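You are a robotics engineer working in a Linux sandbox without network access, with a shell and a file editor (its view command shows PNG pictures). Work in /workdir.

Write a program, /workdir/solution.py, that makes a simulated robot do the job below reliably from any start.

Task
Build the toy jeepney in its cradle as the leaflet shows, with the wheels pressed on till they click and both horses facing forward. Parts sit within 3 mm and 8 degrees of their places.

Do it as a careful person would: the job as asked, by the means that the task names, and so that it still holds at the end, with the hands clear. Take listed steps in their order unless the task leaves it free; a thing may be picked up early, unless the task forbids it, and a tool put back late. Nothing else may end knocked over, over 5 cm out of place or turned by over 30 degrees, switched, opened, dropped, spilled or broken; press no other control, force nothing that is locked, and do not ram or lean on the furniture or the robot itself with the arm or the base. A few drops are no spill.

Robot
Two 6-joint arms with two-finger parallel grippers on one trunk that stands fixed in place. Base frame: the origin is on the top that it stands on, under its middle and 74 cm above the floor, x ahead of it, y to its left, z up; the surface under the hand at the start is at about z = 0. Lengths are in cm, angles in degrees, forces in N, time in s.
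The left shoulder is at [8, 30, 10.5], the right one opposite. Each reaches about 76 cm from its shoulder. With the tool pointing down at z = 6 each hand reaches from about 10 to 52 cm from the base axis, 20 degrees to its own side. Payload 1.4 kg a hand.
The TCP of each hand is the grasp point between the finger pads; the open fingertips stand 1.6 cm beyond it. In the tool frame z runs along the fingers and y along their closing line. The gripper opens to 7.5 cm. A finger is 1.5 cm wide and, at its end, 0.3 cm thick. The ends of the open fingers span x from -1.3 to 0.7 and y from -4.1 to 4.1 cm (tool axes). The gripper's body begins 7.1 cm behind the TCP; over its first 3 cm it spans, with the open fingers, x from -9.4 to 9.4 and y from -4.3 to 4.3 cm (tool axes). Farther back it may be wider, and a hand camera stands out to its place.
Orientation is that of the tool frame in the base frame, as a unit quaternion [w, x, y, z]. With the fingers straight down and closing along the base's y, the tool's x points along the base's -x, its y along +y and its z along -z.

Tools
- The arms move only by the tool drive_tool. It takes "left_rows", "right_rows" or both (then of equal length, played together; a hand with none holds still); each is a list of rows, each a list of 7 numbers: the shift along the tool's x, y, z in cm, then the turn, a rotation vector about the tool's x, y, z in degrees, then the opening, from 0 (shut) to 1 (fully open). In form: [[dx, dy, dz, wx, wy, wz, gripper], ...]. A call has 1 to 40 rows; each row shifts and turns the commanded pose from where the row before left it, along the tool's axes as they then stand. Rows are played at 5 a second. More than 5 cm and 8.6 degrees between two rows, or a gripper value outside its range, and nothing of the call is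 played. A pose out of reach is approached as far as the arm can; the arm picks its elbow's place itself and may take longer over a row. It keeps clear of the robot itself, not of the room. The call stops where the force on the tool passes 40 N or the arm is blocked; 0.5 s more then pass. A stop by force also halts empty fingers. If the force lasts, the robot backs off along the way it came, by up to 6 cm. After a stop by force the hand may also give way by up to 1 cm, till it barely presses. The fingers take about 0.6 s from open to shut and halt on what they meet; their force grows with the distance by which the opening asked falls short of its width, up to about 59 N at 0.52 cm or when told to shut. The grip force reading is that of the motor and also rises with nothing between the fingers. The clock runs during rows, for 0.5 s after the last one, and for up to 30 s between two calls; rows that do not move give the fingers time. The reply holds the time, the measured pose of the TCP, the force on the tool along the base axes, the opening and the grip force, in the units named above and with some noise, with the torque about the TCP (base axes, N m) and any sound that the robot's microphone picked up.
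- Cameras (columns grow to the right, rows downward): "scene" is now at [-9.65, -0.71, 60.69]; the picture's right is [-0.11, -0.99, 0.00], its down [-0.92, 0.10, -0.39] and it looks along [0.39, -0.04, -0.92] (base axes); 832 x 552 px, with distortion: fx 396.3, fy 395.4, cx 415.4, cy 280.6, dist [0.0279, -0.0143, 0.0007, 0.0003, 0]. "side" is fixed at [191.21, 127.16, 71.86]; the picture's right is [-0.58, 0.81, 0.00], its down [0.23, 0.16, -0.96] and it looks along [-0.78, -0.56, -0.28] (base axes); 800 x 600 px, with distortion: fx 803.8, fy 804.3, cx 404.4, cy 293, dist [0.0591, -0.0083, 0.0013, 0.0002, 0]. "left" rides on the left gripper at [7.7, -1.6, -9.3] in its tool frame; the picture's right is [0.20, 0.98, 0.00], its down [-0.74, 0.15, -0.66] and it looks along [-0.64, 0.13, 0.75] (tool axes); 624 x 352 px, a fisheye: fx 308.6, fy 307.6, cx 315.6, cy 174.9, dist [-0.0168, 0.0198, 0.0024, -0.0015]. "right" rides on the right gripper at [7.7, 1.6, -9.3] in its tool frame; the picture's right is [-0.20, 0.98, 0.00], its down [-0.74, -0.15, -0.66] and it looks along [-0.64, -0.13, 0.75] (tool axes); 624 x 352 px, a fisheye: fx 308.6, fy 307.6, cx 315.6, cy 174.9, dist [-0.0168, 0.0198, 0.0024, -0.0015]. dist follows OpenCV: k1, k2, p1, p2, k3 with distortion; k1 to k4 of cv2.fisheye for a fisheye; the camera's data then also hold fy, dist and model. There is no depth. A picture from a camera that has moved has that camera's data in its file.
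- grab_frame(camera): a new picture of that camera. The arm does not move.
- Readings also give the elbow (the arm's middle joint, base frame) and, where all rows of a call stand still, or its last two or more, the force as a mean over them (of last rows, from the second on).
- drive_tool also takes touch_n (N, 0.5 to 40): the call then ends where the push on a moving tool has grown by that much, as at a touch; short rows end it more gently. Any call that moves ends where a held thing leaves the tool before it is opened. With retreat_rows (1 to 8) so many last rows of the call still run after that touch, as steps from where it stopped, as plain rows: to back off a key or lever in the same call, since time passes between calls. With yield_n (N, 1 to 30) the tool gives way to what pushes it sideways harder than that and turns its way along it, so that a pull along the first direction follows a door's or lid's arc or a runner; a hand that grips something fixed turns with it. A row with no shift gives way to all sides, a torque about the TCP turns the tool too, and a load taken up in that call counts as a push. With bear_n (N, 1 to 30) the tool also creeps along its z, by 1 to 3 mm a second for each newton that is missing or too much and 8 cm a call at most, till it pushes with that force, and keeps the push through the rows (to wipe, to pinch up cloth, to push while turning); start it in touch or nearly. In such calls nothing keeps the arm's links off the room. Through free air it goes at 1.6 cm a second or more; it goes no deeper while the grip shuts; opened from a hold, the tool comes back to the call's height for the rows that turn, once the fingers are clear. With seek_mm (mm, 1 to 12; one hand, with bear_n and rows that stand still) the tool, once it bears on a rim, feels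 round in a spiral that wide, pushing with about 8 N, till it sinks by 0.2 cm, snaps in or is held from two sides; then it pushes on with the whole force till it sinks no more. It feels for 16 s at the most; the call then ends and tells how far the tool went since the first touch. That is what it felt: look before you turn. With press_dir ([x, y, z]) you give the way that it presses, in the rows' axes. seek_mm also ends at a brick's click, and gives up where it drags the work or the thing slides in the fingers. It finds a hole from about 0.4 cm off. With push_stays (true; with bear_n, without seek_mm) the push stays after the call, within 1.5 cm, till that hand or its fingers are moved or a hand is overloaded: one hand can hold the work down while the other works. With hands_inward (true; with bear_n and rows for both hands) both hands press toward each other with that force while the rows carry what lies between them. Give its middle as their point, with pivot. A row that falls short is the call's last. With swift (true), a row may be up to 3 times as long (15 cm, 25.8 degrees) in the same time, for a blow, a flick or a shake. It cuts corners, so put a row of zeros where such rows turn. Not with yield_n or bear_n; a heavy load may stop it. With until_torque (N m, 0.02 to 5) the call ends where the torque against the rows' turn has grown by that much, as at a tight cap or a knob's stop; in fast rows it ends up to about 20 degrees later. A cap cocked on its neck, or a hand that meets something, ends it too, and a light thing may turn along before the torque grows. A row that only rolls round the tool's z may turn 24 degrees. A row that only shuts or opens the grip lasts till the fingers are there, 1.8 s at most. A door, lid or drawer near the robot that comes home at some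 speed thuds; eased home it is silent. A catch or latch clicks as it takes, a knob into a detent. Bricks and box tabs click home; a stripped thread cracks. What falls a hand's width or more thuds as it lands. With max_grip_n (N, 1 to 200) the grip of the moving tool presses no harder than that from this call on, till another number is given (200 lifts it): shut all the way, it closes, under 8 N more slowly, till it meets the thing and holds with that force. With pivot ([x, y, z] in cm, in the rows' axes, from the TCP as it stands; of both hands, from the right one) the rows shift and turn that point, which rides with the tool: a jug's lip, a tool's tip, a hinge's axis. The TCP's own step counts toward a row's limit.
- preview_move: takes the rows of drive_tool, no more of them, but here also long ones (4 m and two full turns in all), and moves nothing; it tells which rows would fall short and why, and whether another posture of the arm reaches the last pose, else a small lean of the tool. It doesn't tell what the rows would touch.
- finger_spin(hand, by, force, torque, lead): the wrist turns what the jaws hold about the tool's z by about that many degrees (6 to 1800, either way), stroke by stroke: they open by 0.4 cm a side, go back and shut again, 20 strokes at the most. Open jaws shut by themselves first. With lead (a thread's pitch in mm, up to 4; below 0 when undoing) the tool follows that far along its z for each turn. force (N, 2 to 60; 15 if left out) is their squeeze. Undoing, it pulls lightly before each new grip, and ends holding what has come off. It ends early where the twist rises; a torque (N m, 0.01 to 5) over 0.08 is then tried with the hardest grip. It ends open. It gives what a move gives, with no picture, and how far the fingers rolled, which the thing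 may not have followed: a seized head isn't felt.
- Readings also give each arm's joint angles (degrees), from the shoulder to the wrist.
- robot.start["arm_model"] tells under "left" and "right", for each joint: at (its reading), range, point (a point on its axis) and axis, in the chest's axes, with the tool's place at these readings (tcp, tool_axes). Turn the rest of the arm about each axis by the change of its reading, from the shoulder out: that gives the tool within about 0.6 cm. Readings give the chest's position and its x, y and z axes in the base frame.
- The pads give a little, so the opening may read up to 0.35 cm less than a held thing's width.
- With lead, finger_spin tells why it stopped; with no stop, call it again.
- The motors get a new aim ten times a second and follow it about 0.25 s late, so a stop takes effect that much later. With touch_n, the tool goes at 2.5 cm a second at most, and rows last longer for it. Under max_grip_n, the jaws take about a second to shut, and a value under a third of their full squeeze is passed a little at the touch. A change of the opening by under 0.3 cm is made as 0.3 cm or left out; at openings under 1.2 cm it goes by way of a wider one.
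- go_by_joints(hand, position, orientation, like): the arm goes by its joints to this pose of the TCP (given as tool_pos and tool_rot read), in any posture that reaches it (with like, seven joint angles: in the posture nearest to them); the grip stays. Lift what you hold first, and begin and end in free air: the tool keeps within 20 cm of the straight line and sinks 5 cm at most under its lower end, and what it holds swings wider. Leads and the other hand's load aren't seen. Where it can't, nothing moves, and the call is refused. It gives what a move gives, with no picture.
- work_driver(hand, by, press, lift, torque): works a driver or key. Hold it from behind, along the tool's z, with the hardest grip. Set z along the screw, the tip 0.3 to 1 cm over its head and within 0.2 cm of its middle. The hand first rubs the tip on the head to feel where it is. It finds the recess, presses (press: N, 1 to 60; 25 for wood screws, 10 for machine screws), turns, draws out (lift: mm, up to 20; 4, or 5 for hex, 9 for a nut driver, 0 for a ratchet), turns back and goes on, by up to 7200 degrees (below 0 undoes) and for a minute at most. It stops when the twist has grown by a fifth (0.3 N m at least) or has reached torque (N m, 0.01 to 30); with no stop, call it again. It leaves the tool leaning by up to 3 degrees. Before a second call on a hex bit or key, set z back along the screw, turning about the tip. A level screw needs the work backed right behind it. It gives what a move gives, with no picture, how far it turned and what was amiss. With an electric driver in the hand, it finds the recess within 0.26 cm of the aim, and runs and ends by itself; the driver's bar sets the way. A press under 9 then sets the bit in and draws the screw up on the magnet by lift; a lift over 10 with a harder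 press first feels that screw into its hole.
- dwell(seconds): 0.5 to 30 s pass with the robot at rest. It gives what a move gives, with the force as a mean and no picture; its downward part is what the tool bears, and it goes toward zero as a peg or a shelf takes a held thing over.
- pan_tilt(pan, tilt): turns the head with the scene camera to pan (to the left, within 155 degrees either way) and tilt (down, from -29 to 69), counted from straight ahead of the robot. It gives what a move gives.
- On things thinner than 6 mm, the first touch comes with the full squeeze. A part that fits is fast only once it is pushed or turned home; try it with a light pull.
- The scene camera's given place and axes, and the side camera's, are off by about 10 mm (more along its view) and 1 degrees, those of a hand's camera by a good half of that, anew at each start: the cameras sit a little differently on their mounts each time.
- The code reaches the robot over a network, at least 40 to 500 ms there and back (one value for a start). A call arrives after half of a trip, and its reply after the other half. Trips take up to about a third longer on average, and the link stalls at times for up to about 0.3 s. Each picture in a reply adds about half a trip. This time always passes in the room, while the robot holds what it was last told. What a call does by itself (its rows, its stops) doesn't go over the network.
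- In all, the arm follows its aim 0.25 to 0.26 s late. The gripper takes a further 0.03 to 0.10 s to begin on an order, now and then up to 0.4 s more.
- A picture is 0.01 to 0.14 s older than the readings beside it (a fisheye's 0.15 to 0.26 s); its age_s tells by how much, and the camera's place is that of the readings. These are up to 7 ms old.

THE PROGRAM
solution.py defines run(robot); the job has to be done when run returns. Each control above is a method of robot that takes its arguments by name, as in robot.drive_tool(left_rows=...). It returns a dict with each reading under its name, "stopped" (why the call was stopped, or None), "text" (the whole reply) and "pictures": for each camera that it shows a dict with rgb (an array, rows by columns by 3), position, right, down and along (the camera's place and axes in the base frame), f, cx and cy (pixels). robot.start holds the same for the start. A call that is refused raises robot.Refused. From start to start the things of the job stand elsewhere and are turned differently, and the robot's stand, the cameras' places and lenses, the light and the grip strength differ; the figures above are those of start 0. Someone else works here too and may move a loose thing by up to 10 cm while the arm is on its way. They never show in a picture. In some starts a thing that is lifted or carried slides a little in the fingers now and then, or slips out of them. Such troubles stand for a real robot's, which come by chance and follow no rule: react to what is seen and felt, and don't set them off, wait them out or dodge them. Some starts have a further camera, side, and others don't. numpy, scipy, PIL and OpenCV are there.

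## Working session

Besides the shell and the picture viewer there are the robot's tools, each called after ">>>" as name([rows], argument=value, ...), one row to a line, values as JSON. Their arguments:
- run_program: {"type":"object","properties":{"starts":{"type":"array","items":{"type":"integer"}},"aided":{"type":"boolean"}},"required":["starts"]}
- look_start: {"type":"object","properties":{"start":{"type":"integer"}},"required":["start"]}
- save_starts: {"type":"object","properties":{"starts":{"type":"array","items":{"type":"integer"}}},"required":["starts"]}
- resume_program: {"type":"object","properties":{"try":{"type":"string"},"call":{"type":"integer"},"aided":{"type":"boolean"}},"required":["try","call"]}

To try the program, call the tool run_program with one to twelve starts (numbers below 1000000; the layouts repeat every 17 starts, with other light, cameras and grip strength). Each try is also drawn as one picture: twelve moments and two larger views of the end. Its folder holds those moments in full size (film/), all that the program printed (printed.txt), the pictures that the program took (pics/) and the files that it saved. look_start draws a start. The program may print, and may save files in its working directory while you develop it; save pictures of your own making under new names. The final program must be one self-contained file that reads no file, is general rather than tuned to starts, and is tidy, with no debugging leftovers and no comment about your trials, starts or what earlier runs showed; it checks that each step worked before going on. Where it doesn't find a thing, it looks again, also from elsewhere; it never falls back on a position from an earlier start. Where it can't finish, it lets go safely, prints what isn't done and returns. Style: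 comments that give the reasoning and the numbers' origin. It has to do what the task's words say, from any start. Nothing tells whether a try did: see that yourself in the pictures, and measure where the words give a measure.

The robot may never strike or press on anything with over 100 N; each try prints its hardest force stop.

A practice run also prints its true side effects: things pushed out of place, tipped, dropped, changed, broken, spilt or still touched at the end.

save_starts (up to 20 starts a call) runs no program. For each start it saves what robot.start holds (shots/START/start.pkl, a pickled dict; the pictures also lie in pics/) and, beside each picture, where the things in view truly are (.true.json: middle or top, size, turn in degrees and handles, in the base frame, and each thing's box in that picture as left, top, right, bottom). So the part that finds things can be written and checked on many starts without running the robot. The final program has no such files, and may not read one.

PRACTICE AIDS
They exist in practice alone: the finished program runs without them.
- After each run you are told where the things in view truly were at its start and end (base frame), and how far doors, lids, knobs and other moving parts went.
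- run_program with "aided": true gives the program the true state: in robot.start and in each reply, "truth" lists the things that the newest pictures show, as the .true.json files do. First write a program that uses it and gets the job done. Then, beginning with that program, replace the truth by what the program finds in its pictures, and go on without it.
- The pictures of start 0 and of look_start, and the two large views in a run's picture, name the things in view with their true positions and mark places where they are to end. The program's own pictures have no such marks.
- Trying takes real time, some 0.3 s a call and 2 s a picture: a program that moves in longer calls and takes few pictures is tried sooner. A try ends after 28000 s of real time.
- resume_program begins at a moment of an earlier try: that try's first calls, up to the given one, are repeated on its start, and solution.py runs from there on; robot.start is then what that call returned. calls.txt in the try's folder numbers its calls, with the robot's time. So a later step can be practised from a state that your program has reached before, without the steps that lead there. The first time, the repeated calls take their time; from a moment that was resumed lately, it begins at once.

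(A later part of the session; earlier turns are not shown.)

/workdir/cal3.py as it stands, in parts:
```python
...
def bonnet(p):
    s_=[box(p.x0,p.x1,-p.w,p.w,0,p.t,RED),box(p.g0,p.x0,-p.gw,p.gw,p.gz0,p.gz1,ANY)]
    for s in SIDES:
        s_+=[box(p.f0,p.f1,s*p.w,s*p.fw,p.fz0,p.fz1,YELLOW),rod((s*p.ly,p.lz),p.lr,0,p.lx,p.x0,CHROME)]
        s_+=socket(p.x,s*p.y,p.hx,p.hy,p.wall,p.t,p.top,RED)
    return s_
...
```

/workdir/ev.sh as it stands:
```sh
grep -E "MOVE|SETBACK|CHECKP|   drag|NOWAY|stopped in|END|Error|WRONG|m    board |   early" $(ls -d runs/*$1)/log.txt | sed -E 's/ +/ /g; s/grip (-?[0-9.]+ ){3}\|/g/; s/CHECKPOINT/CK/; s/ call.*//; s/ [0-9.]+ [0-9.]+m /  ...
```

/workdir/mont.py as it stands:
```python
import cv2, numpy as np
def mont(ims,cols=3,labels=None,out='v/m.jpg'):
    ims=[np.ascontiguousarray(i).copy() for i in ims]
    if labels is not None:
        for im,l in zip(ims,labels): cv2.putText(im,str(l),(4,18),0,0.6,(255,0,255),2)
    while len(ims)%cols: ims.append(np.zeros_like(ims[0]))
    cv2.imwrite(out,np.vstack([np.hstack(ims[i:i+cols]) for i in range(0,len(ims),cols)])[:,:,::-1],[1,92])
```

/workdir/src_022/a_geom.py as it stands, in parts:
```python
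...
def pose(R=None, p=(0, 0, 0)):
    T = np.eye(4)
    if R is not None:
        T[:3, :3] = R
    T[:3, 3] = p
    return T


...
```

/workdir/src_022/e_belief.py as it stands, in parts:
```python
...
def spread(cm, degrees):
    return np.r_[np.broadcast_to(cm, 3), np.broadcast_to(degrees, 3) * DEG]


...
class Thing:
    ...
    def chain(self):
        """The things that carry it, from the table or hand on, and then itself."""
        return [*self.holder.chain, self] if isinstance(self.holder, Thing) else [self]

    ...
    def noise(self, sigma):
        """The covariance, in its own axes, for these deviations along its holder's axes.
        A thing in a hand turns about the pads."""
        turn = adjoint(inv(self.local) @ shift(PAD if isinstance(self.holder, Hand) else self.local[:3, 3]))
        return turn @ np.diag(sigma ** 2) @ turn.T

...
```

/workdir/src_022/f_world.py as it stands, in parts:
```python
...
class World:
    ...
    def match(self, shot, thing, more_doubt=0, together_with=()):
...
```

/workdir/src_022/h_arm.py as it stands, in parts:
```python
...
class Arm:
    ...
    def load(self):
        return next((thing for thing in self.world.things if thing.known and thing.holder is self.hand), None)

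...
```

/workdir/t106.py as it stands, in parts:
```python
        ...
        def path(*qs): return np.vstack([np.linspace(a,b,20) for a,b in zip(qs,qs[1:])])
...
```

```bash
cd /workdir && cat src/c_vision.py
```

```text
# ----------------------------------------------------------------------------------------------
# Pictures. A thing's pose is found by laying the edges of its shape on those in a hand camera's
# picture. A "scene" is a list of (shape, pose in the camera's frame), the thing sought first.
# ----------------------------------------------------------------------------------------------
QUARTER_TURN = np.array([[0.0, 1], [-1, 0]])
IMAGE_CIRCLE = 325      # px; the fisheye's picture is black outside this radius
TABLE_TINT = np.array([0.895, 1, 0.905])     # the pale green of the table, with no colour cast


def ramp(x, zero, one):
    return np.clip((x - zero) / (one - zero), 0, 1)


def colour_classes(image):
    """How well each pixel suits each colour class, for a picture with the table at 200."""
    image = cv2.GaussianBlur(image, (0, 0), 0.6) + 4
    hue, sat, val = cv2.split(cv2.cvtColor(image, cv2.COLOR_RGB2HSV))

    def near(centre, inner, outer):
        return ramp(np.abs((hue - centre + 180) % 360 - 180), outer, inner)
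    dark = ramp(val, 135, 85) * ramp(sat * val, 32, 18)
    classes = {TABLE: near(120, 45, 70) * ramp(sat, 0.5, 0.35) * ramp(val, 45, 90),
               BLACK: dark, FINGER: dark, LIGHT: 1 - dark, ANY: np.full_like(val, 0.5),
               CHROME: 0.25 + 0.45 * ramp(val, 60, 130) * ramp(sat, 0.5, 0.25),
               WOOD: np.maximum(near(34, 7, 16) * ramp(sat, 0.22, 0.38) * ramp(val, 25, 50) * ramp(sat, 0.95, 0.75),
                                near(40, 16, 26) * ramp(sat, 0.35, 0.5) * ramp(val, 12, 24) * ramp(val, 70, 50)),   # in the shade
               RED: near(2, 12, 22) * ramp(sat, 0.25, 0.45) * ramp(val, 25, 50),
               YELLOW: near(44, 9, 16) * ramp(sat, 0.3, 0.55) * ramp(val, 35, 70),
               DECAL: near(22, 28, 36) * ramp(sat, 0.45, 0.7) * ramp(val, 25, 50),
               BLUE: near(222, 20, 35) * ramp(sat, 0.15, 0.35) * ramp(val, 15, 35),
               GREEN: near(135, 25, 40) * ramp(sat, 0.3, 0.48) * ramp(val, 10, 24),
               PAPER: near(30, 45, 70) * ramp(sat, 0.36, 0.26) * ramp(val, 85, 120)}
    # The sign is yellow, but its face pales under the lamps and turns olive in the shade.
    # Blurred edges of wood give thin stripes of such colours too.
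    faded = np.maximum(near(49, 7, 14) * ramp(sat, 0.1, 0.16) * ramp(val, 150, 200),
                       near(56, 9, 17) * ramp(sat, 0.28, 0.42) * ramp(val, 35, 70))
    classes[CREAM] = np.maximum(classes[YELLOW], cv2.morphologyEx(faded, cv2.MORPH_OPEN, np.ones((3, 3))))
    # Chrome on the table mirrors the table. It shows only by differing from the table round it.
    weight = classes[TABLE][..., None] ** 4 + np.float32(1e-3)
    around = cv2.blur(image * weight, (65, 65)) / cv2.blur(weight, (65, 65))[..., None]
    odd = 0.85 * ramp(np.linalg.norm(image - around, axis=2) / np.linalg.norm(around, axis=2), 0.08, 0.2)
    classes[GLINT], classes[BARE] = 0.15 + odd, classes[TABLE] * (1 - odd)
    return (255 * np.stack([classes[c] for c in sorted(classes)], -1)).astype(np.uint8)


class Lens:
    def __init__(self, picture):
        self.size = np.array(picture["rgb"].shape[1::-1])
        self.focal, self.centre = np.array([picture["f"], picture["fy"]]), np.array([picture["cx"], picture["cy"]])
        self.stretch = np.r_[np.asarray(picture["dist"])[::-1], 1]

    def project(self, P):
        r = np.hypot(P[..., 0], P[..., 1]) + 1e-9
        angle = np.arctan2(r, P[..., 2])
        return (angle * np.polyval(self.stretch, angle ** 2) / r)[..., None] * P[..., :2] * self.focal + self.centre

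    def rays(self, pixels):
        u = (pixels - self.centre) / self.focal
        angle = r = np.linalg.norm(u, axis=-1) + 1e-9
        for _ in range(3):
            angle = r / np.polyval(self.stretch, angle ** 2)
        return np.concatenate([u * (np.sin(angle) / r)[..., None], np.cos(angle)[..., None]], -1)

    def shows(self, pixels, margin=5):
        return ((pixels > margin) & (pixels < self.size - 1 - margin)).all(-1) & \
               (np.linalg.norm(pixels - self.centre, axis=-1) < IMAGE_CIRCLE + 5 - margin)

    def flow(self, T, P):
        """How the pixels of a body's points P move with a small step of its pose T."""
        seen = apply(T, P)
        shifts = np.stack([self.project(seen + 1e-3 * axis) - self.project(seen) for axis in T[:3, :3].T], -1) * 1e3
        return np.concatenate([shifts, np.cross(P[:, None], shifts)], -1)


class View(Lens):
    """A picture whose colour cast and exposure have been set right by the table. A camera keeps its
    cast, so `tints` gathers the table's colour in all its pictures."""

    def __init__(self, picture, tints):
        super().__init__(picture)
        spots = cv2.GaussianBlur(picture["rgb"], (0, 0), 2)[::4, ::4].reshape(-1, 3) + 1.0
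        pixels = np.stack(np.meshgrid(*(np.arange(0, n, 4) for n in self.size)), -1).reshape(-1, 2)
        rays = self.rays(pixels) @ np.array([picture["right"], picture["down"], picture["along"]])
        x, y, _ = (picture["position"] + rays * picture["position"][2] / np.maximum(-rays[:, 2:], 1e-3)).T
        # Right in front of the robot, what is pale and lit is table or paper; the table is greener.
        pale = spots[(abs(x - 25) < 20) & (abs(y) < 45) & (spots.min(1) > 0.7 * spots.max(1)) & (abs(spots[:, 1] - 170) < 80)]
        if len(pale) > 1000:
            lit = (pale / pale[:, 1:2])[pale[:, 1] >= np.percentile(pale[:, 1], 40)]
            tints.append(np.median(lit[lit.sum(1) <= np.median(lit.sum(1))], axis=0))
        balance = TABLE_TINT / np.median(tints or [TABLE_TINT], axis=0)
        red, green, blue = (spots * balance).T
        table = green[(green > 1.03 * np.maximum(red, blue)) & (green < 1.3 * red) & (green > 70)]
        gain = np.clip(200 / np.percentile(table, 80), 0.75, 1.35) if len(table) > 100 else 1
        self.image = (picture["rgb"] * gain * balance).astype(np.float32)
        self.classes = {0: colour_classes(self.image)}

    def suits(self, pixels, colours, blur=0):
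        if blur not in self.classes:
            self.classes[blur] = cv2.blur(self.classes[0], (2 * blur + 1, 2 * blur + 1))
        x, y = np.moveaxis(np.clip(pixels + 0.5, 0, self.size - 1).astype(int), -1, 0)
        return self.classes[blur][y, x, colours] / np.float32(255)

    def colours(self, pixels):
        return cv2.remap(self.image, pixels.astype(np.float32), None, cv2.INTER_LINEAR,
                         borderMode=cv2.BORDER_REPLICATE)


def cast(scene, rays):
    """For each ray: distance, index in the scene, colour class and normal of what it meets."""
    n = len(rays)
    depth, who, colour, normal = np.full(n, 1e3), np.full(n, -1), np.full(n, TABLE), np.zeros((n, 3))
    for index, (shape, T) in enumerate(scene):
        centre = apply(T, shape.centre)
        along = rays @ centre
        i = np.flatnonzero((centre @ centre - along ** 2 < shape.radius ** 2) & (along > -shape.radius))
        if len(i):
            d, face = shape.cast(inv(T)[:3, 3], rays[i] @ T[:3, :3])
            nearer = d < depth[i]
            i, face = i[nearer], face[nearer]
            depth[i], who[i], colour[i] = d[nearer], index, shape.colour[face]
            normal[i] = shape.normal[face] @ T[:3, :3].T
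    return depth, who, colour, normal


def heights(bodies, places):
    """How high the bodies stand at these places, as seen from far above."""
    sky = places.mean(0) + 900 * UP
    rays = unit(places - sky)
    return np.maximum(sky[2] + cast([(shape, shift(-sky) @ T) for shape, T in bodies], rays)[0] * rays[:, 2], 0)


class Edges:
    """Points on the edges of a scene's first thing that should show, about `gap` pixels apart."""

    def __init__(self, lens, scene, gap, most=400):
        shape, T = scene[0]
        facing = shape.normal @ inv(T)[:3, 3] > shape.offset
        one, other = facing[shape.face1], facing[shape.face2]
        shown = np.where(shape.smooth, one != other, one | other)
        A, B = apply(T, shape.a[shown]), apply(T, shape.b[shown])
        ends = np.r_[0, np.cumsum(np.linalg.norm(unit(A) - unit(B), axis=1) * lens.focal[0])]
        gap = max(gap, ends[-1] / (3 * most))
        marks = np.arange(gap / 2, ends[-1], gap)
        k = np.searchsorted(ends, marks) - 1
        P = A[k] + (B - A)[k] * ((marks - ends[k]) / np.diff(ends)[k])[:, None]
        pixels = lens.project(P)
        normal = unit(lens.project(P + 0.01 * unit(B - A)[k]) - pixels) @ QUARTER_TURN
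        keep = lens.shows(pixels) & (P[:, 2] > 1)
        P, pixels, normal = P[keep], pixels[keep], normal[keep]

        # Rays just either side tell whether an edge is hidden, and which colours meet at it.
        def beside(offset):
            hits = cast(scene, lens.rays(np.vstack([pixels - offset * normal, pixels + offset * normal])))
            return (h.reshape(2, len(pixels), *h.shape[1:]) for h in hits)
        depth, who, colour, face = beside(0.7)
        distance = np.linalg.norm(P, axis=1)
        slack = 0.2 + distance / 200
        own = (who == 0) & (np.abs(depth - distance) < slack)
        step = (colour[0] != colour[1]) | ((face[0] * face[1]).sum(1) < 0.8) | (np.ptp(depth, axis=0) > 2 * slack)
        keep = own.any(0) & (depth.min(0) > distance - slack) & step
        self.points, pixels, normal, colour = apply(inv(T), P[keep]), pixels[keep], normal[keep], colour[:, keep]

        # Creases may not show at all, thin stripes blur and chrome takes any colour: they count less.
        _, _, farther, _ = beside(2.5)
        self.plain = colour[0] != colour[1]
        broad = (farther == colour).all(0) & ~np.isin(colour, (CHROME, ANY)).any(0)
        self.trust = np.where(self.plain, np.where(broad, 1, 0.35), 0.12)
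        self.length = self.trust.sum() * gap
        colour[(colour == TABLE) & (colour[::-1] == FINGER)] = LIGHT    # the room may be behind a finger
        if (shape.colour == CHROME).all():
            glints = (colour == CHROME) & (colour[::-1] == TABLE)
            colour[glints], colour[glints[::-1]] = GLINT, BARE
        self.pixels, self.normal, self.colour = pixels, normal, colour
        self.flow = lens.flow(T, self.points)
        self.across = np.einsum("na,nak->nk", self.normal, self.flow)

    def doubt(self, cov):
        """How far (px) the edges may be off for this covariance of the pose."""
        return np.sqrt(np.einsum("nak,kl,nal->", self.flow, cov, self.flow) / len(self.flow))

    def find(self, view, reach):
        """For each point, the offset (px) and quality (0..1) of the best edge within `reach`."""
        offsets = np.arange(-reach - 1.5, reach + 1.6, 0.5)
        line = self.pixels[:, None] + offsets[:, None] * self.normal[:, None]
        profile = sum(view.colours(line + side * (self.normal @ QUARTER_TURN)[:, None]) for side in (-1.5, 0, 1.5)) / 3
        change = profile[:, 4:] - profile[:, :-4] + profile[:, 3:-1] - profile[:, 1:-3]
        strength = np.linalg.norm(change, axis=2) / 1.5
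        before, here, after = strength[:, :-2], strength[:, 1:-1], strength[:, 2:]
        offsets, line = offsets[3:-3], line[:, 3:-3]
        peak = offsets + 0.25 * (before - after) / np.minimum(before - 2 * here + after, -1e-6)
        quality = ((here >= before) & (here > after)) / (1 + ((10 + 0.06 * profile[:, 3:-3].mean(2)) / (here + 1e-6)) ** 2)

        # The right colours have to lie on the right sides, and black is darker than all else.
        (aa, ab), (ba, bb) = [[view.suits(line + side * self.normal[:, None], colour[:, None])
                               for side in (-2, 2)] for colour in self.colour]
        quality *= (0.1 + np.sqrt(aa * bb)) * np.where(aa - ab + bb - ba < -0.1, 0.1, 1)
        dark = np.isin(self.colour, (BLACK, FINGER)).astype(int)
        quality *= np.where((dark[0] - dark[1])[:, None] * change[:, 1:-1].sum(2) < 0, 0.1, 1)
        best = np.arange(len(line)), (quality * np.exp(-(offsets / reach) ** 2)).argmax(1)
        return np.clip(peak[best], -reach, reach), quality[best]


def presence(view, scene):
    """The share of the first thing's pixels that look more like it than like what is behind it.
    This needs no sharp edges. It is a half if too little shows to tell: chrome takes any colour,
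    unless it has bare table all round, and in the hand's shadow all colours may be as dark as black."""
    shape, T = scene[0]
    P = apply(T, shape.centre + (shape.hi.max(0) - shape.centre) * np.random.default_rng(0).uniform(-0.9, 0.9, (400, 3)))
    P = P[view.shows(view.project(P)) & (P[:, 2] > 1)]
    (_, who, own, _), behind = cast(scene, unit(P)), cast(scene[1:], unit(P))[2]
    if len(P) < 60:
        return 0.5
    if (shape.colour == CHROME).all() and np.sum(behind[who == 0] == TABLE) > 0.8 * np.sum(who == 0):
        own[own == CHROME] = GLINT
    pixels = view.project(P)
    telling = (view.colours(pixels[None])[0].max(1) > 35) | (own == BLACK) | np.isin(behind, (BLACK, FINGER))
    use = (who == 0) & (own != behind) & ~np.isin(own, (CHROME, ANY)) & telling
    rival = view.suits(pixels, np.where(behind == TABLE, BARE, behind))
    return np.mean((view.suits(pixels, own) > np.maximum(rival - 0.1, 0.3))[use]) if use.sum() >= 60 else 0.5


def lettering(view, T):
    """How well the face of a sign at T shows its word upright, and how well upside down.
    The word is 4.4 by 0.65 cm and is compared at 20 px a cm."""
    ink = cv2.putText(np.zeros((60, 400), np.uint8), "PALENGKE", (8, 52), cv2.FONT_HERSHEY_SIMPLEX, 2, 255, 8)
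    x, y, w, h = cv2.boundingRect(ink)
    word = np.pad(cv2.resize(ink[y:y + h, x:x + w], (88, 13), interpolation=cv2.INTER_AREA), 3)
    word, face = cv2.GaussianBlur(word.astype(np.float32), (0, 0), 1.2), np.sign(inv(T)[0, 3])
    grid = np.stack(np.meshgrid(face * np.arange(-52, 53), np.arange(40, 11, -1)), -1) / 20
    red, green, _ = np.moveaxis(view.colours(view.project(apply(T, np.insert(grid, 0, 0.33 * face, axis=2)))), -1, 0)
    # Darkness shows the letters more sharply, but redness shows them in a shadow too.
    return max(([cv2.matchTemplate(np.rot90(letters, k).copy(), word, cv2.TM_CCOEFF_NORMED).max() for k in (0, 2)]
                for letters in (-green, (red - green) / (red + 40))), key=max)


def window(eye, place, mm):
    """Points 1 mm apart round a place, square to the line of sight, and the axes of that grid."""
    across = unit(np.cross(place - eye, UP))
    axes = np.array([across, np.cross(unit(place - eye), across)])
    return place + np.stack(np.meshgrid(*[np.arange(-mm, mm + 1) / 10] * 2), -1) @ axes, axes


def sharpened(image):
    """Takes out what changes gently, as shadows and glare do."""
    return cv2.GaussianBlur(np.float32(image), (0, 0), 0.7) - cv2.GaussianBlur(np.float32(image), (0, 0), 6)


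def mirror_image(shape, T, eye, place):
    """By how much a chrome thing is greener and brighter than the table, as logarithms. Its faces
    mirror the table (darker), the walls (grey) or the ceiling (white)."""
    rays = unit(window(eye, place, 30)[0] - eye).reshape(-1, 3)
    _, who, _, normal = cast([(shape, shift(-eye) @ T)], rays)
    rise = rays[:, 2] - 2 * (rays * normal).sum(1) * normal[:, 2]
    looks = np.c_[np.interp(rise, (-0.25, 0.05), (0.06, -0.45)), np.interp(rise, (0.1, 0.6), (-0.3, 0.2))]
    return sharpened((looks * (who == 0)[:, None]).reshape(61, 61, 2))


def rough_step(view, scene, cov, rng):
    """Searches within `cov` for the step that best brings the colours to their sides of the edges.
    Gives the step, its merit (0..1) and the width (px) of the edges that were used."""
    edges = Edges(view, scene, 3, most=130)
    use = edges.plain
    if use.sum() < 6:
        return np.zeros(6), 0, 0
    pixels, normal, flow, (inner, outer) = edges.pixels[use], edges.normal[use], edges.flow[use], edges.colour[:, use]
    blur = int(np.clip(min(edges.doubt(cov) / 3, pixels.std(0).mean() / 5), 1, 5))
    mean, spread, stiffness = np.zeros(6), 2 * cov, np.linalg.inv(cov)
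    for count in (400, 150, 150, 150, 150):
        steps = np.vstack([mean, mean + rng.standard_normal((count, 6)) @ np.linalg.cholesky(spread).T])
        moved = pixels + (steps @ flow.reshape(-1, 6).T).reshape(len(steps), -1, 2)
        merit = (view.suits(moved - (blur + 0.5) * normal, inner, blur) *
                 view.suits(moved + (blur + 0.5) * normal, outer, blur)) @ edges.trust[use] / edges.trust[use].sum()
        best = steps[np.argsort(0.001 * ((steps @ stiffness) * steps).sum(1) - merit)[:20]]
        mean, spread = best.mean(0), 0.8 * np.cov(best.T) + 0.2 * spread
    return best[0], merit.max(), blur


class Match:
    """The pose of a scene's first thing, which is expected there within the covariance `cov`."""
    LEAST = 10          # edge points needed to say anything
    EDGE_ERROR = 0.6    # px; neighbouring points share their errors, so at most 40 count in full

    def __init__(self, view, scene, cov):
        (shape, start), others = scene[0], scene[1:]
        self.pose, self.score, self.length = start, 0, 0
        edges = Edges(view, scene, 3)
        if len(edges.pixels) < self.LEAST:
            return
        doubt, rng, scale = edges.doubt(cov), np.random.default_rng(0), 1
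        if edges.length < 15 + 4 * doubt:       # a scrap of a thing fits in too many places
            return
        while doubt * scale > 2.5:
            step, _, blur = rough_step(view, [(shape, self.pose)] + others, cov * scale ** 2, rng)
            self.pose, scale = self.pose @ twist(step), min(scale / 3, 1.5 * blur / doubt)

        # Rounded edges and errors of the shapes come to about 0.5 mm, which is a pixel at 14 cm.
        stiffness = np.linalg.inv(cov)
        coarse = np.clip(14 / np.median(np.linalg.norm(apply(start, edges.points), axis=1)), 1, 2)
        for reach in coarse * np.array((5, 3.5, 2.5) if doubt > 1.2 else (3.5, 2.5)):
            if self.pose is not start:
                edges = Edges(view, [(shape, self.pose)] + others, 3)
            if len(edges.pixels) < self.LEAST:
                return
            offset, quality = edges.find(view, reach)
            weight = quality * np.sqrt(edges.trust)
            weight *= min(1, 40 / (weight.sum() + 1e-9)) / (coarse * self.EDGE_ERROR) ** 2
            so_far, step = untwist(inv(start) @ self.pose), np.zeros(6)
            for _ in range(5):
                robust = weight / (1 + (3 * (offset - edges.across @ step) / reach) ** 2) ** 2
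                self.info = (edges.across.T * robust) @ edges.across
                step = np.linalg.solve(self.info + stiffness, edges.across.T @ (robust * offset) - stiffness @ so_far)
            self.pose = self.pose @ twist(step)
        fits = quality * np.exp(-((offset - edges.across @ step) / coarse) ** 2 / 2)
        self.step = untwist(inv(start) @ self.pose)
        self.surprise = np.sqrt(self.step @ stiffness @ self.step)      # in standard deviations
        self.score = np.average(fits, weights=edges.trust)
        self.length = edges.length

    @property
    def evidence(self):
        """Edges that are laid anywhere on a busy picture score up to about 0.25."""
        return (self.score - 0.25) * np.sqrt(self.length)

    @property
    def amount(self):
        """How much of the picture it explains. A wrong pose may score well by hiding most of its edges."""
        return (self.score - 0.25) * self.length
```

```bash
cd /workdir && export OMP_NUM_THREADS=1 OPENBLAS_NUM_THREADS=1; cat > t140.py <<'EOF'
from load import *
import load
for f in sorted(glob.glob('/tmp/rp/*_study_*')):
    B,a,truth=pickle.load(open(f,'rb')); shot=a[0]; W=B.world; ch=B.chassis
    built=[t for t in W.things if t.known and ch in t.chain[:-1]]
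    out=[]
    for cm,deg in ((0.15,0.5),(0.5,1),(1,2)):
        t0=time.time(); m=W.match(shot,ch,ch.noise(spread(cm,deg)),built)
        out.append(f'{m.score:.2f}/{m.surprise:.1f}/{m.length:.0f} {m.step[:3].round(2)} {(m.step[3:]/DEG).round(1)} {time.time()-t0:.1f}s')
    print(os.path.basename(f)[4:-6],shot.hand.name,'dist',np.linalg.norm(shot.hand.camera.pose[:3,3]-B.bonnet.pose[:3,3]).round(0),*out,sep='\n   ')
EOF
python t140.py; grep -E "look" runs/022_start199/log.txt | grep -B0 -E "hand 0.[345]" | awk '{print $1,$5,$6}' | tr '\n' ';' | cut -c1-1500
```

```text
start199_study_511
   right
   dist
   33.0
   0.40/6.3/1852 [-1.4  -0.34 -0.25] [-0.8  0.4  0.4] 0.2s
   0.51/3.5/1811 [-1.61 -0.54 -0.16] [-1.   1.2  0.6] 0.2s
   0.48/2.2/1862 [-1.72 -0.46 -0.18] [-1.   1.8  1.6] 0.2s
start199_study_513
   right
   dist
   33.0
   0.30/1.9/2741 [ 0.09 -0.23 -0.32] [-0.1  0.7  0. ] 0.2s
   0.51/2.4/2750 [-1.11 -0.01 -0.39] [-0.8  0.7  0.4] 0.2s
   0.51/1.5/2807 [-1.3  -0.05 -0.32] [-0.1  1.1  1.2] 0.2s
start199_study_552
   right
   dist
   33.0
   0.47/3.8/1724 [-0.74 -0.23 -0.03] [-0.8  0.1  0.4] 0.1s
   0.45/2.1/1845 [-0.81 -0.37  0.04] [-1.   0.5  0.8] 0.1s
   0.49/1.3/1821 [-0.9  -0.39  0.06] [-1.   1.   0.8] 0.1s
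start199_study_554
   right
   dist
   33.0
   0.36/3.2/1775 [-0.49 -0.4   0.06] [-0.7  0.3 -0.1] 0.1s
   0.35/1.6/1777 [-0.49 -0.46  0.08] [-0.8  0.4 -0.3] 0.1s
   0.38/0.8/1741 [-0.46 -0.5   0.12] [-0.9  0.2 -0.5] 0.1s
start199_study_556
   right
   dist
   33.0
   0.39/3.7/2584 [-0.75  0.06 -0.04] [-0.5  0.3 -0.2] 0.1s
   0.45/2.0/2429 [-0.93 -0.1   0.05] [-0.7  0.8  0.3] 0.1s
   0.46/1.6/2534 [-1.15 -0.19  0.08] [-0.9  1.5  1.2] 0.2s
start199_study_558
   right
   dist
   26.0
   0.46/3.1/2922 [-0.52 -0.28 -0.07] [-0.2  0.6  0.2] 0.1s
   0.49/1.6/2756 [-0.56 -0.33 -0.05] [-0.3  0.8  0.7] 0.1s
   0.46/0.9/2867 [-0.56 -0.37 -0.07] [-0.6  0.9  0.8] 0.1s
147 hand 0.57/0.1/687,;149 hand 0.55/0.2/645,;--  ;286 hand 0.58/1.6/799,;288 hand 0.40/0.8/912,;--  ;466 hand 0.38/0.8/863,;--  ;511 hand 0.46/0.7/769,;513 hand 0.53/0.6/881,;--  ;552 hand 0.45/0.5/761,;554 hand 0.58/1.0/787,;556 hand 0.46/0.5/833,;558 hand 0.48/0.7/664,;--  ;599 hand 0.57/0.8/766,;601 hand 0.51/0.6/819,;603 hand 0.50/0.7/654,;--  ;615 hand 0.56/2.5/687,;617 hand 0.49/2.3/681,;619 hand 0.48/2.0/644,;624 hand 0.40/2.0/682,;626 hand 0.39/2.0/660,;628 hand 0.45/2.1/667,;636 hand 0.42/2.0/631,;644 hand 0.42/1.9/635,;652 hand 0.45/1.6/642,;660 hand 0.44/1.6/655,;--  ;670 hand 0.55/1.1/671,;672 hand 0.48/0.8/647,;674 hand 0.54/1.4/578,;--  ;703 hand 0.47/1.6/817,;705 hand 0.46/1.2/808,;707 hand 0.53/0.9/913,;709 hand 0.54/0.9/902,;711 hand 0.50/0.8/908,;--  ;757 hand 0.39/0.9/924,;760 hand 0.39/1.0/916,;765 hand 0.45/0.5/542,;767 hand 0.53/0.6/499,;776 hand 0.54/0.9/758,;778 hand 0.35/1.8/779,;780 hand 0.42/0.9/788,;782 hand 0.44/0.9/791,;787 hand 0.48/0.3/478,;--  ;799 hand 0.51/0.9/908,;801 hand 0.54/0.9/915,;804 hand 0.52/0.9/915,;809 hand 0.59/0.4/565,;811 hand 0.49/0.5/477,;821 hand 0.47/0.5/690,;823 hand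 0.35/1.7/787,;825 hand 0.43/0.9/778,;827 hand 0.43/0.8/811,;831 hand 0.50/0.2/460,;--  ;842 hand 0.51/0.7/902,;844 hand 0.54/0.7/912,;847 hand 0.52/0.8/905,;851 hand 0.59/0.3/557,;853 hand 0.44/0.5/466,;862 hand 0.46/0.6/683,;864 hand 0.35/1.7/786,;866 hand 0.43/0.9/780,;868 hand 0.42/0.7/817,;872 hand 0.49/0.2/469,;875 hand 0.49/0.7/925;877 bonnet 0.61/0.2/
```

```bash
cd /workdir && for d in runs/019_* runs/020_* runs/022_*; do grep -n -E "WRONG|does not sit right" $d/log.txt | head -6 | while IFS=: read n rest; do echo "$(basename $d) $(echo $rest | sed -E 's/ [0-9.]+ [0-9.]+m / /') <- $(head -n $n $d/log.txt | grep LEFT | tail -1 | sed -E 's/.*LEFT//') $(head -n $n $d/log.txt | grep '||' | tail -1 | sed -E 's/.*\|\|//')"; done; done | sed -E 's/ +/ /g' | cut -c1-200
```

```text
019_start157 415 SETBACK the panel does not sit right <- panel 0.43 0.01 0.33 | -0.3 -2.5 0.2 true 4.5 -3.4 8.3 yaw 1 err -0.05 -0.13 -0.11
019_start158 367 SETBACK the roof does not sit right <- roof -2.76 -0.02 0.22 | -0.2 -0.7 -0.8 true 3.1 0.1 11.9 yaw -1 err -2.57 -0.10 0.17
019_start166 441 WRONG roof <- roof 0.58 0.12 0.02 | 0.1 0.3 -0.2 true 4.0 0.2 11.9 yaw 0 err -0.13 -0.09 -0.03
019_start166 469 WRONG sign <- sign -1.06 0.06 -0.10 | -0.1 -0.7 -0.1 true -4.7 -0.2 12.9 yaw 180 err -0.06 0.08 -0.00
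019_start166 514 WRONG horse <- horse -0.01 -0.01 0.00 | 0.0 0.0 0.1 true -10.6 -1.7 10.0 yaw 1 err -0.17 3.25 -0.11
019_start167 344 SETBACK the roof does not sit right <- roof -0.02 0.08 0.30 | 0.2 1.3 -0.1 true 3.4 0.0 12.2 yaw 1 err -0.06 0.07 -0.04
019_start169 367 WRONG panel <- panel 0.04 0.07 0.05 | 9.4 0.1 -0.0 true 4.1 -4.0 7.9 yaw 0 err 0.12 -0.03 -0.03
020_start171 293 SETBACK the panel does not sit right <- panel 0.26 0.01 0.23 | -0.4 -2.6 -0.1 true 4.3 3.5 8.3 yaw 0 err 0.03 0.05 -0.20
020_start171 351 SETBACK the roof does not sit right <- roof -3.83 -0.37 0.77 | -0.9 1.7 6.1 true 3.3 -0.1 12.2 yaw 0 err -3.76 -0.28 0.43
020_start171 369 WRONG windscreen <- windscreen -2.35 -1.04 -0.80 | -8.8 -6.1 -2.5 true -4.4 -0.0 7.9 yaw 0 err -2.66 -0.54 -0.90
020_start175 409 SETBACK the roof does not sit right <- roof -0.15 -0.01 0.26 | 0.3 1.8 -0.1 true 3.2 -0.1 12.2 yaw 0 err 0.03 0.06 -0.08
020_start179 268 SETBACK the panel does not sit right <- panel 0.38 0.10 0.02 | 1.1 0.2 0.2 true 4.2 3.6 7.9 yaw 0 err 0.40 -0.01 -0.01
020_start186 377 WRONG panel <- panel 0.23 -0.08 0.34 | -0.5 -2.7 -0.2 true 4.2 3.5 8.3 yaw 0 err 0.02 -0.04 -0.10
020_start191 289 WRONG panel <- panel 0.27 0.01 -0.03 | -0.1 0.4 -0.0 true 4.2 3.7 7.9 yaw 0 err 0.23 -0.11 -0.06
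022_start196 359 SETBACK the roof does not sit right <- roof -0.11 -0.30 0.32 | -0.1 1.3 -1.4 true 3.2 -0.2 12.2 yaw -2 err -0.01 -0.10 -0.02
022_start196 383 WRONG panel <- panel 0.03 -0.06 0.06 | 8.5 0.2 0.2 true 4.2 3.1 7.9 yaw 0 err -0.01 -0.08 -0.01
022_start199 288 SETBACK the panel does not sit right <- panel -0.30 -0.05 0.60 | -0.2 -1.8 -0.0 true 4.7 -3.6 8.3 yaw -1 err -0.96 -0.00 0.16
022_start199 513 SETBACK the horse does not sit right <- horse -1.06 -0.26 0.18 | 0.4 -2.0 -0.7 true -10.7 1.7 10.0 yaw -1 err -2.07 -0.27 0.36
022_start199 558 WRONG bonnet <- bonnet -0.51 0.15 0.02 | 0.7 0.6 0.4 true -8.7 0.0 6.8 yaw 0 err -0.65 0.12 0.00
022_start199 603 WRONG bonnet <- bonnet -0.40 0.15 0.03 | 0.8 0.0 0.3 true -8.8 0.1 6.8 yaw 0 err -0.46 0.07 0.01
022_start199 672 WRONG horse <- horse 0.09 -0.04 -0.00 | -0.0 0.0 -1.3 true -12.2 -23.5 28.6 yaw 37 err 0.22 -0.59 0.10
022_start199 690 SETBACK the bonnet does not sit right <- bonnet -0.12 0.15 -0.55 | -1.0 -0.4 -0.5 true -8.6 -46.8 2.0 yaw 22 err -2.11 3.56 3.76
022_start200 310 SETBACK the panel does not sit right <- panel -0.34 0.09 0.35 | 0.5 2.6 -0.1 true 4.0 3.5 8.3 yaw 0 err -0.04 0.15 -0.09
022_start200 474 WRONG horse <- horse 0.00 0.02 0.00 | -0.0 -0.0 0.2 true -10.7 1.6 10.0 yaw 0 err -0.03 -3.25 -0.14
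022_start201 314 SETBACK the roof does not sit right <- roof 0.36 0.11 0.30 | 0.0 1.4 0.2 true 3.8 0.1 12.2 yaw 1 err -0.10 -0.04 -0.04
022_start203 408 SETBACK the roof does not sit right <- roof -0.26 -0.03 0.06 | -0.0 0.1 -0.0 true 3.1 -0.0 11.9 yaw 0 err -0.05 -0.03 0.01
```

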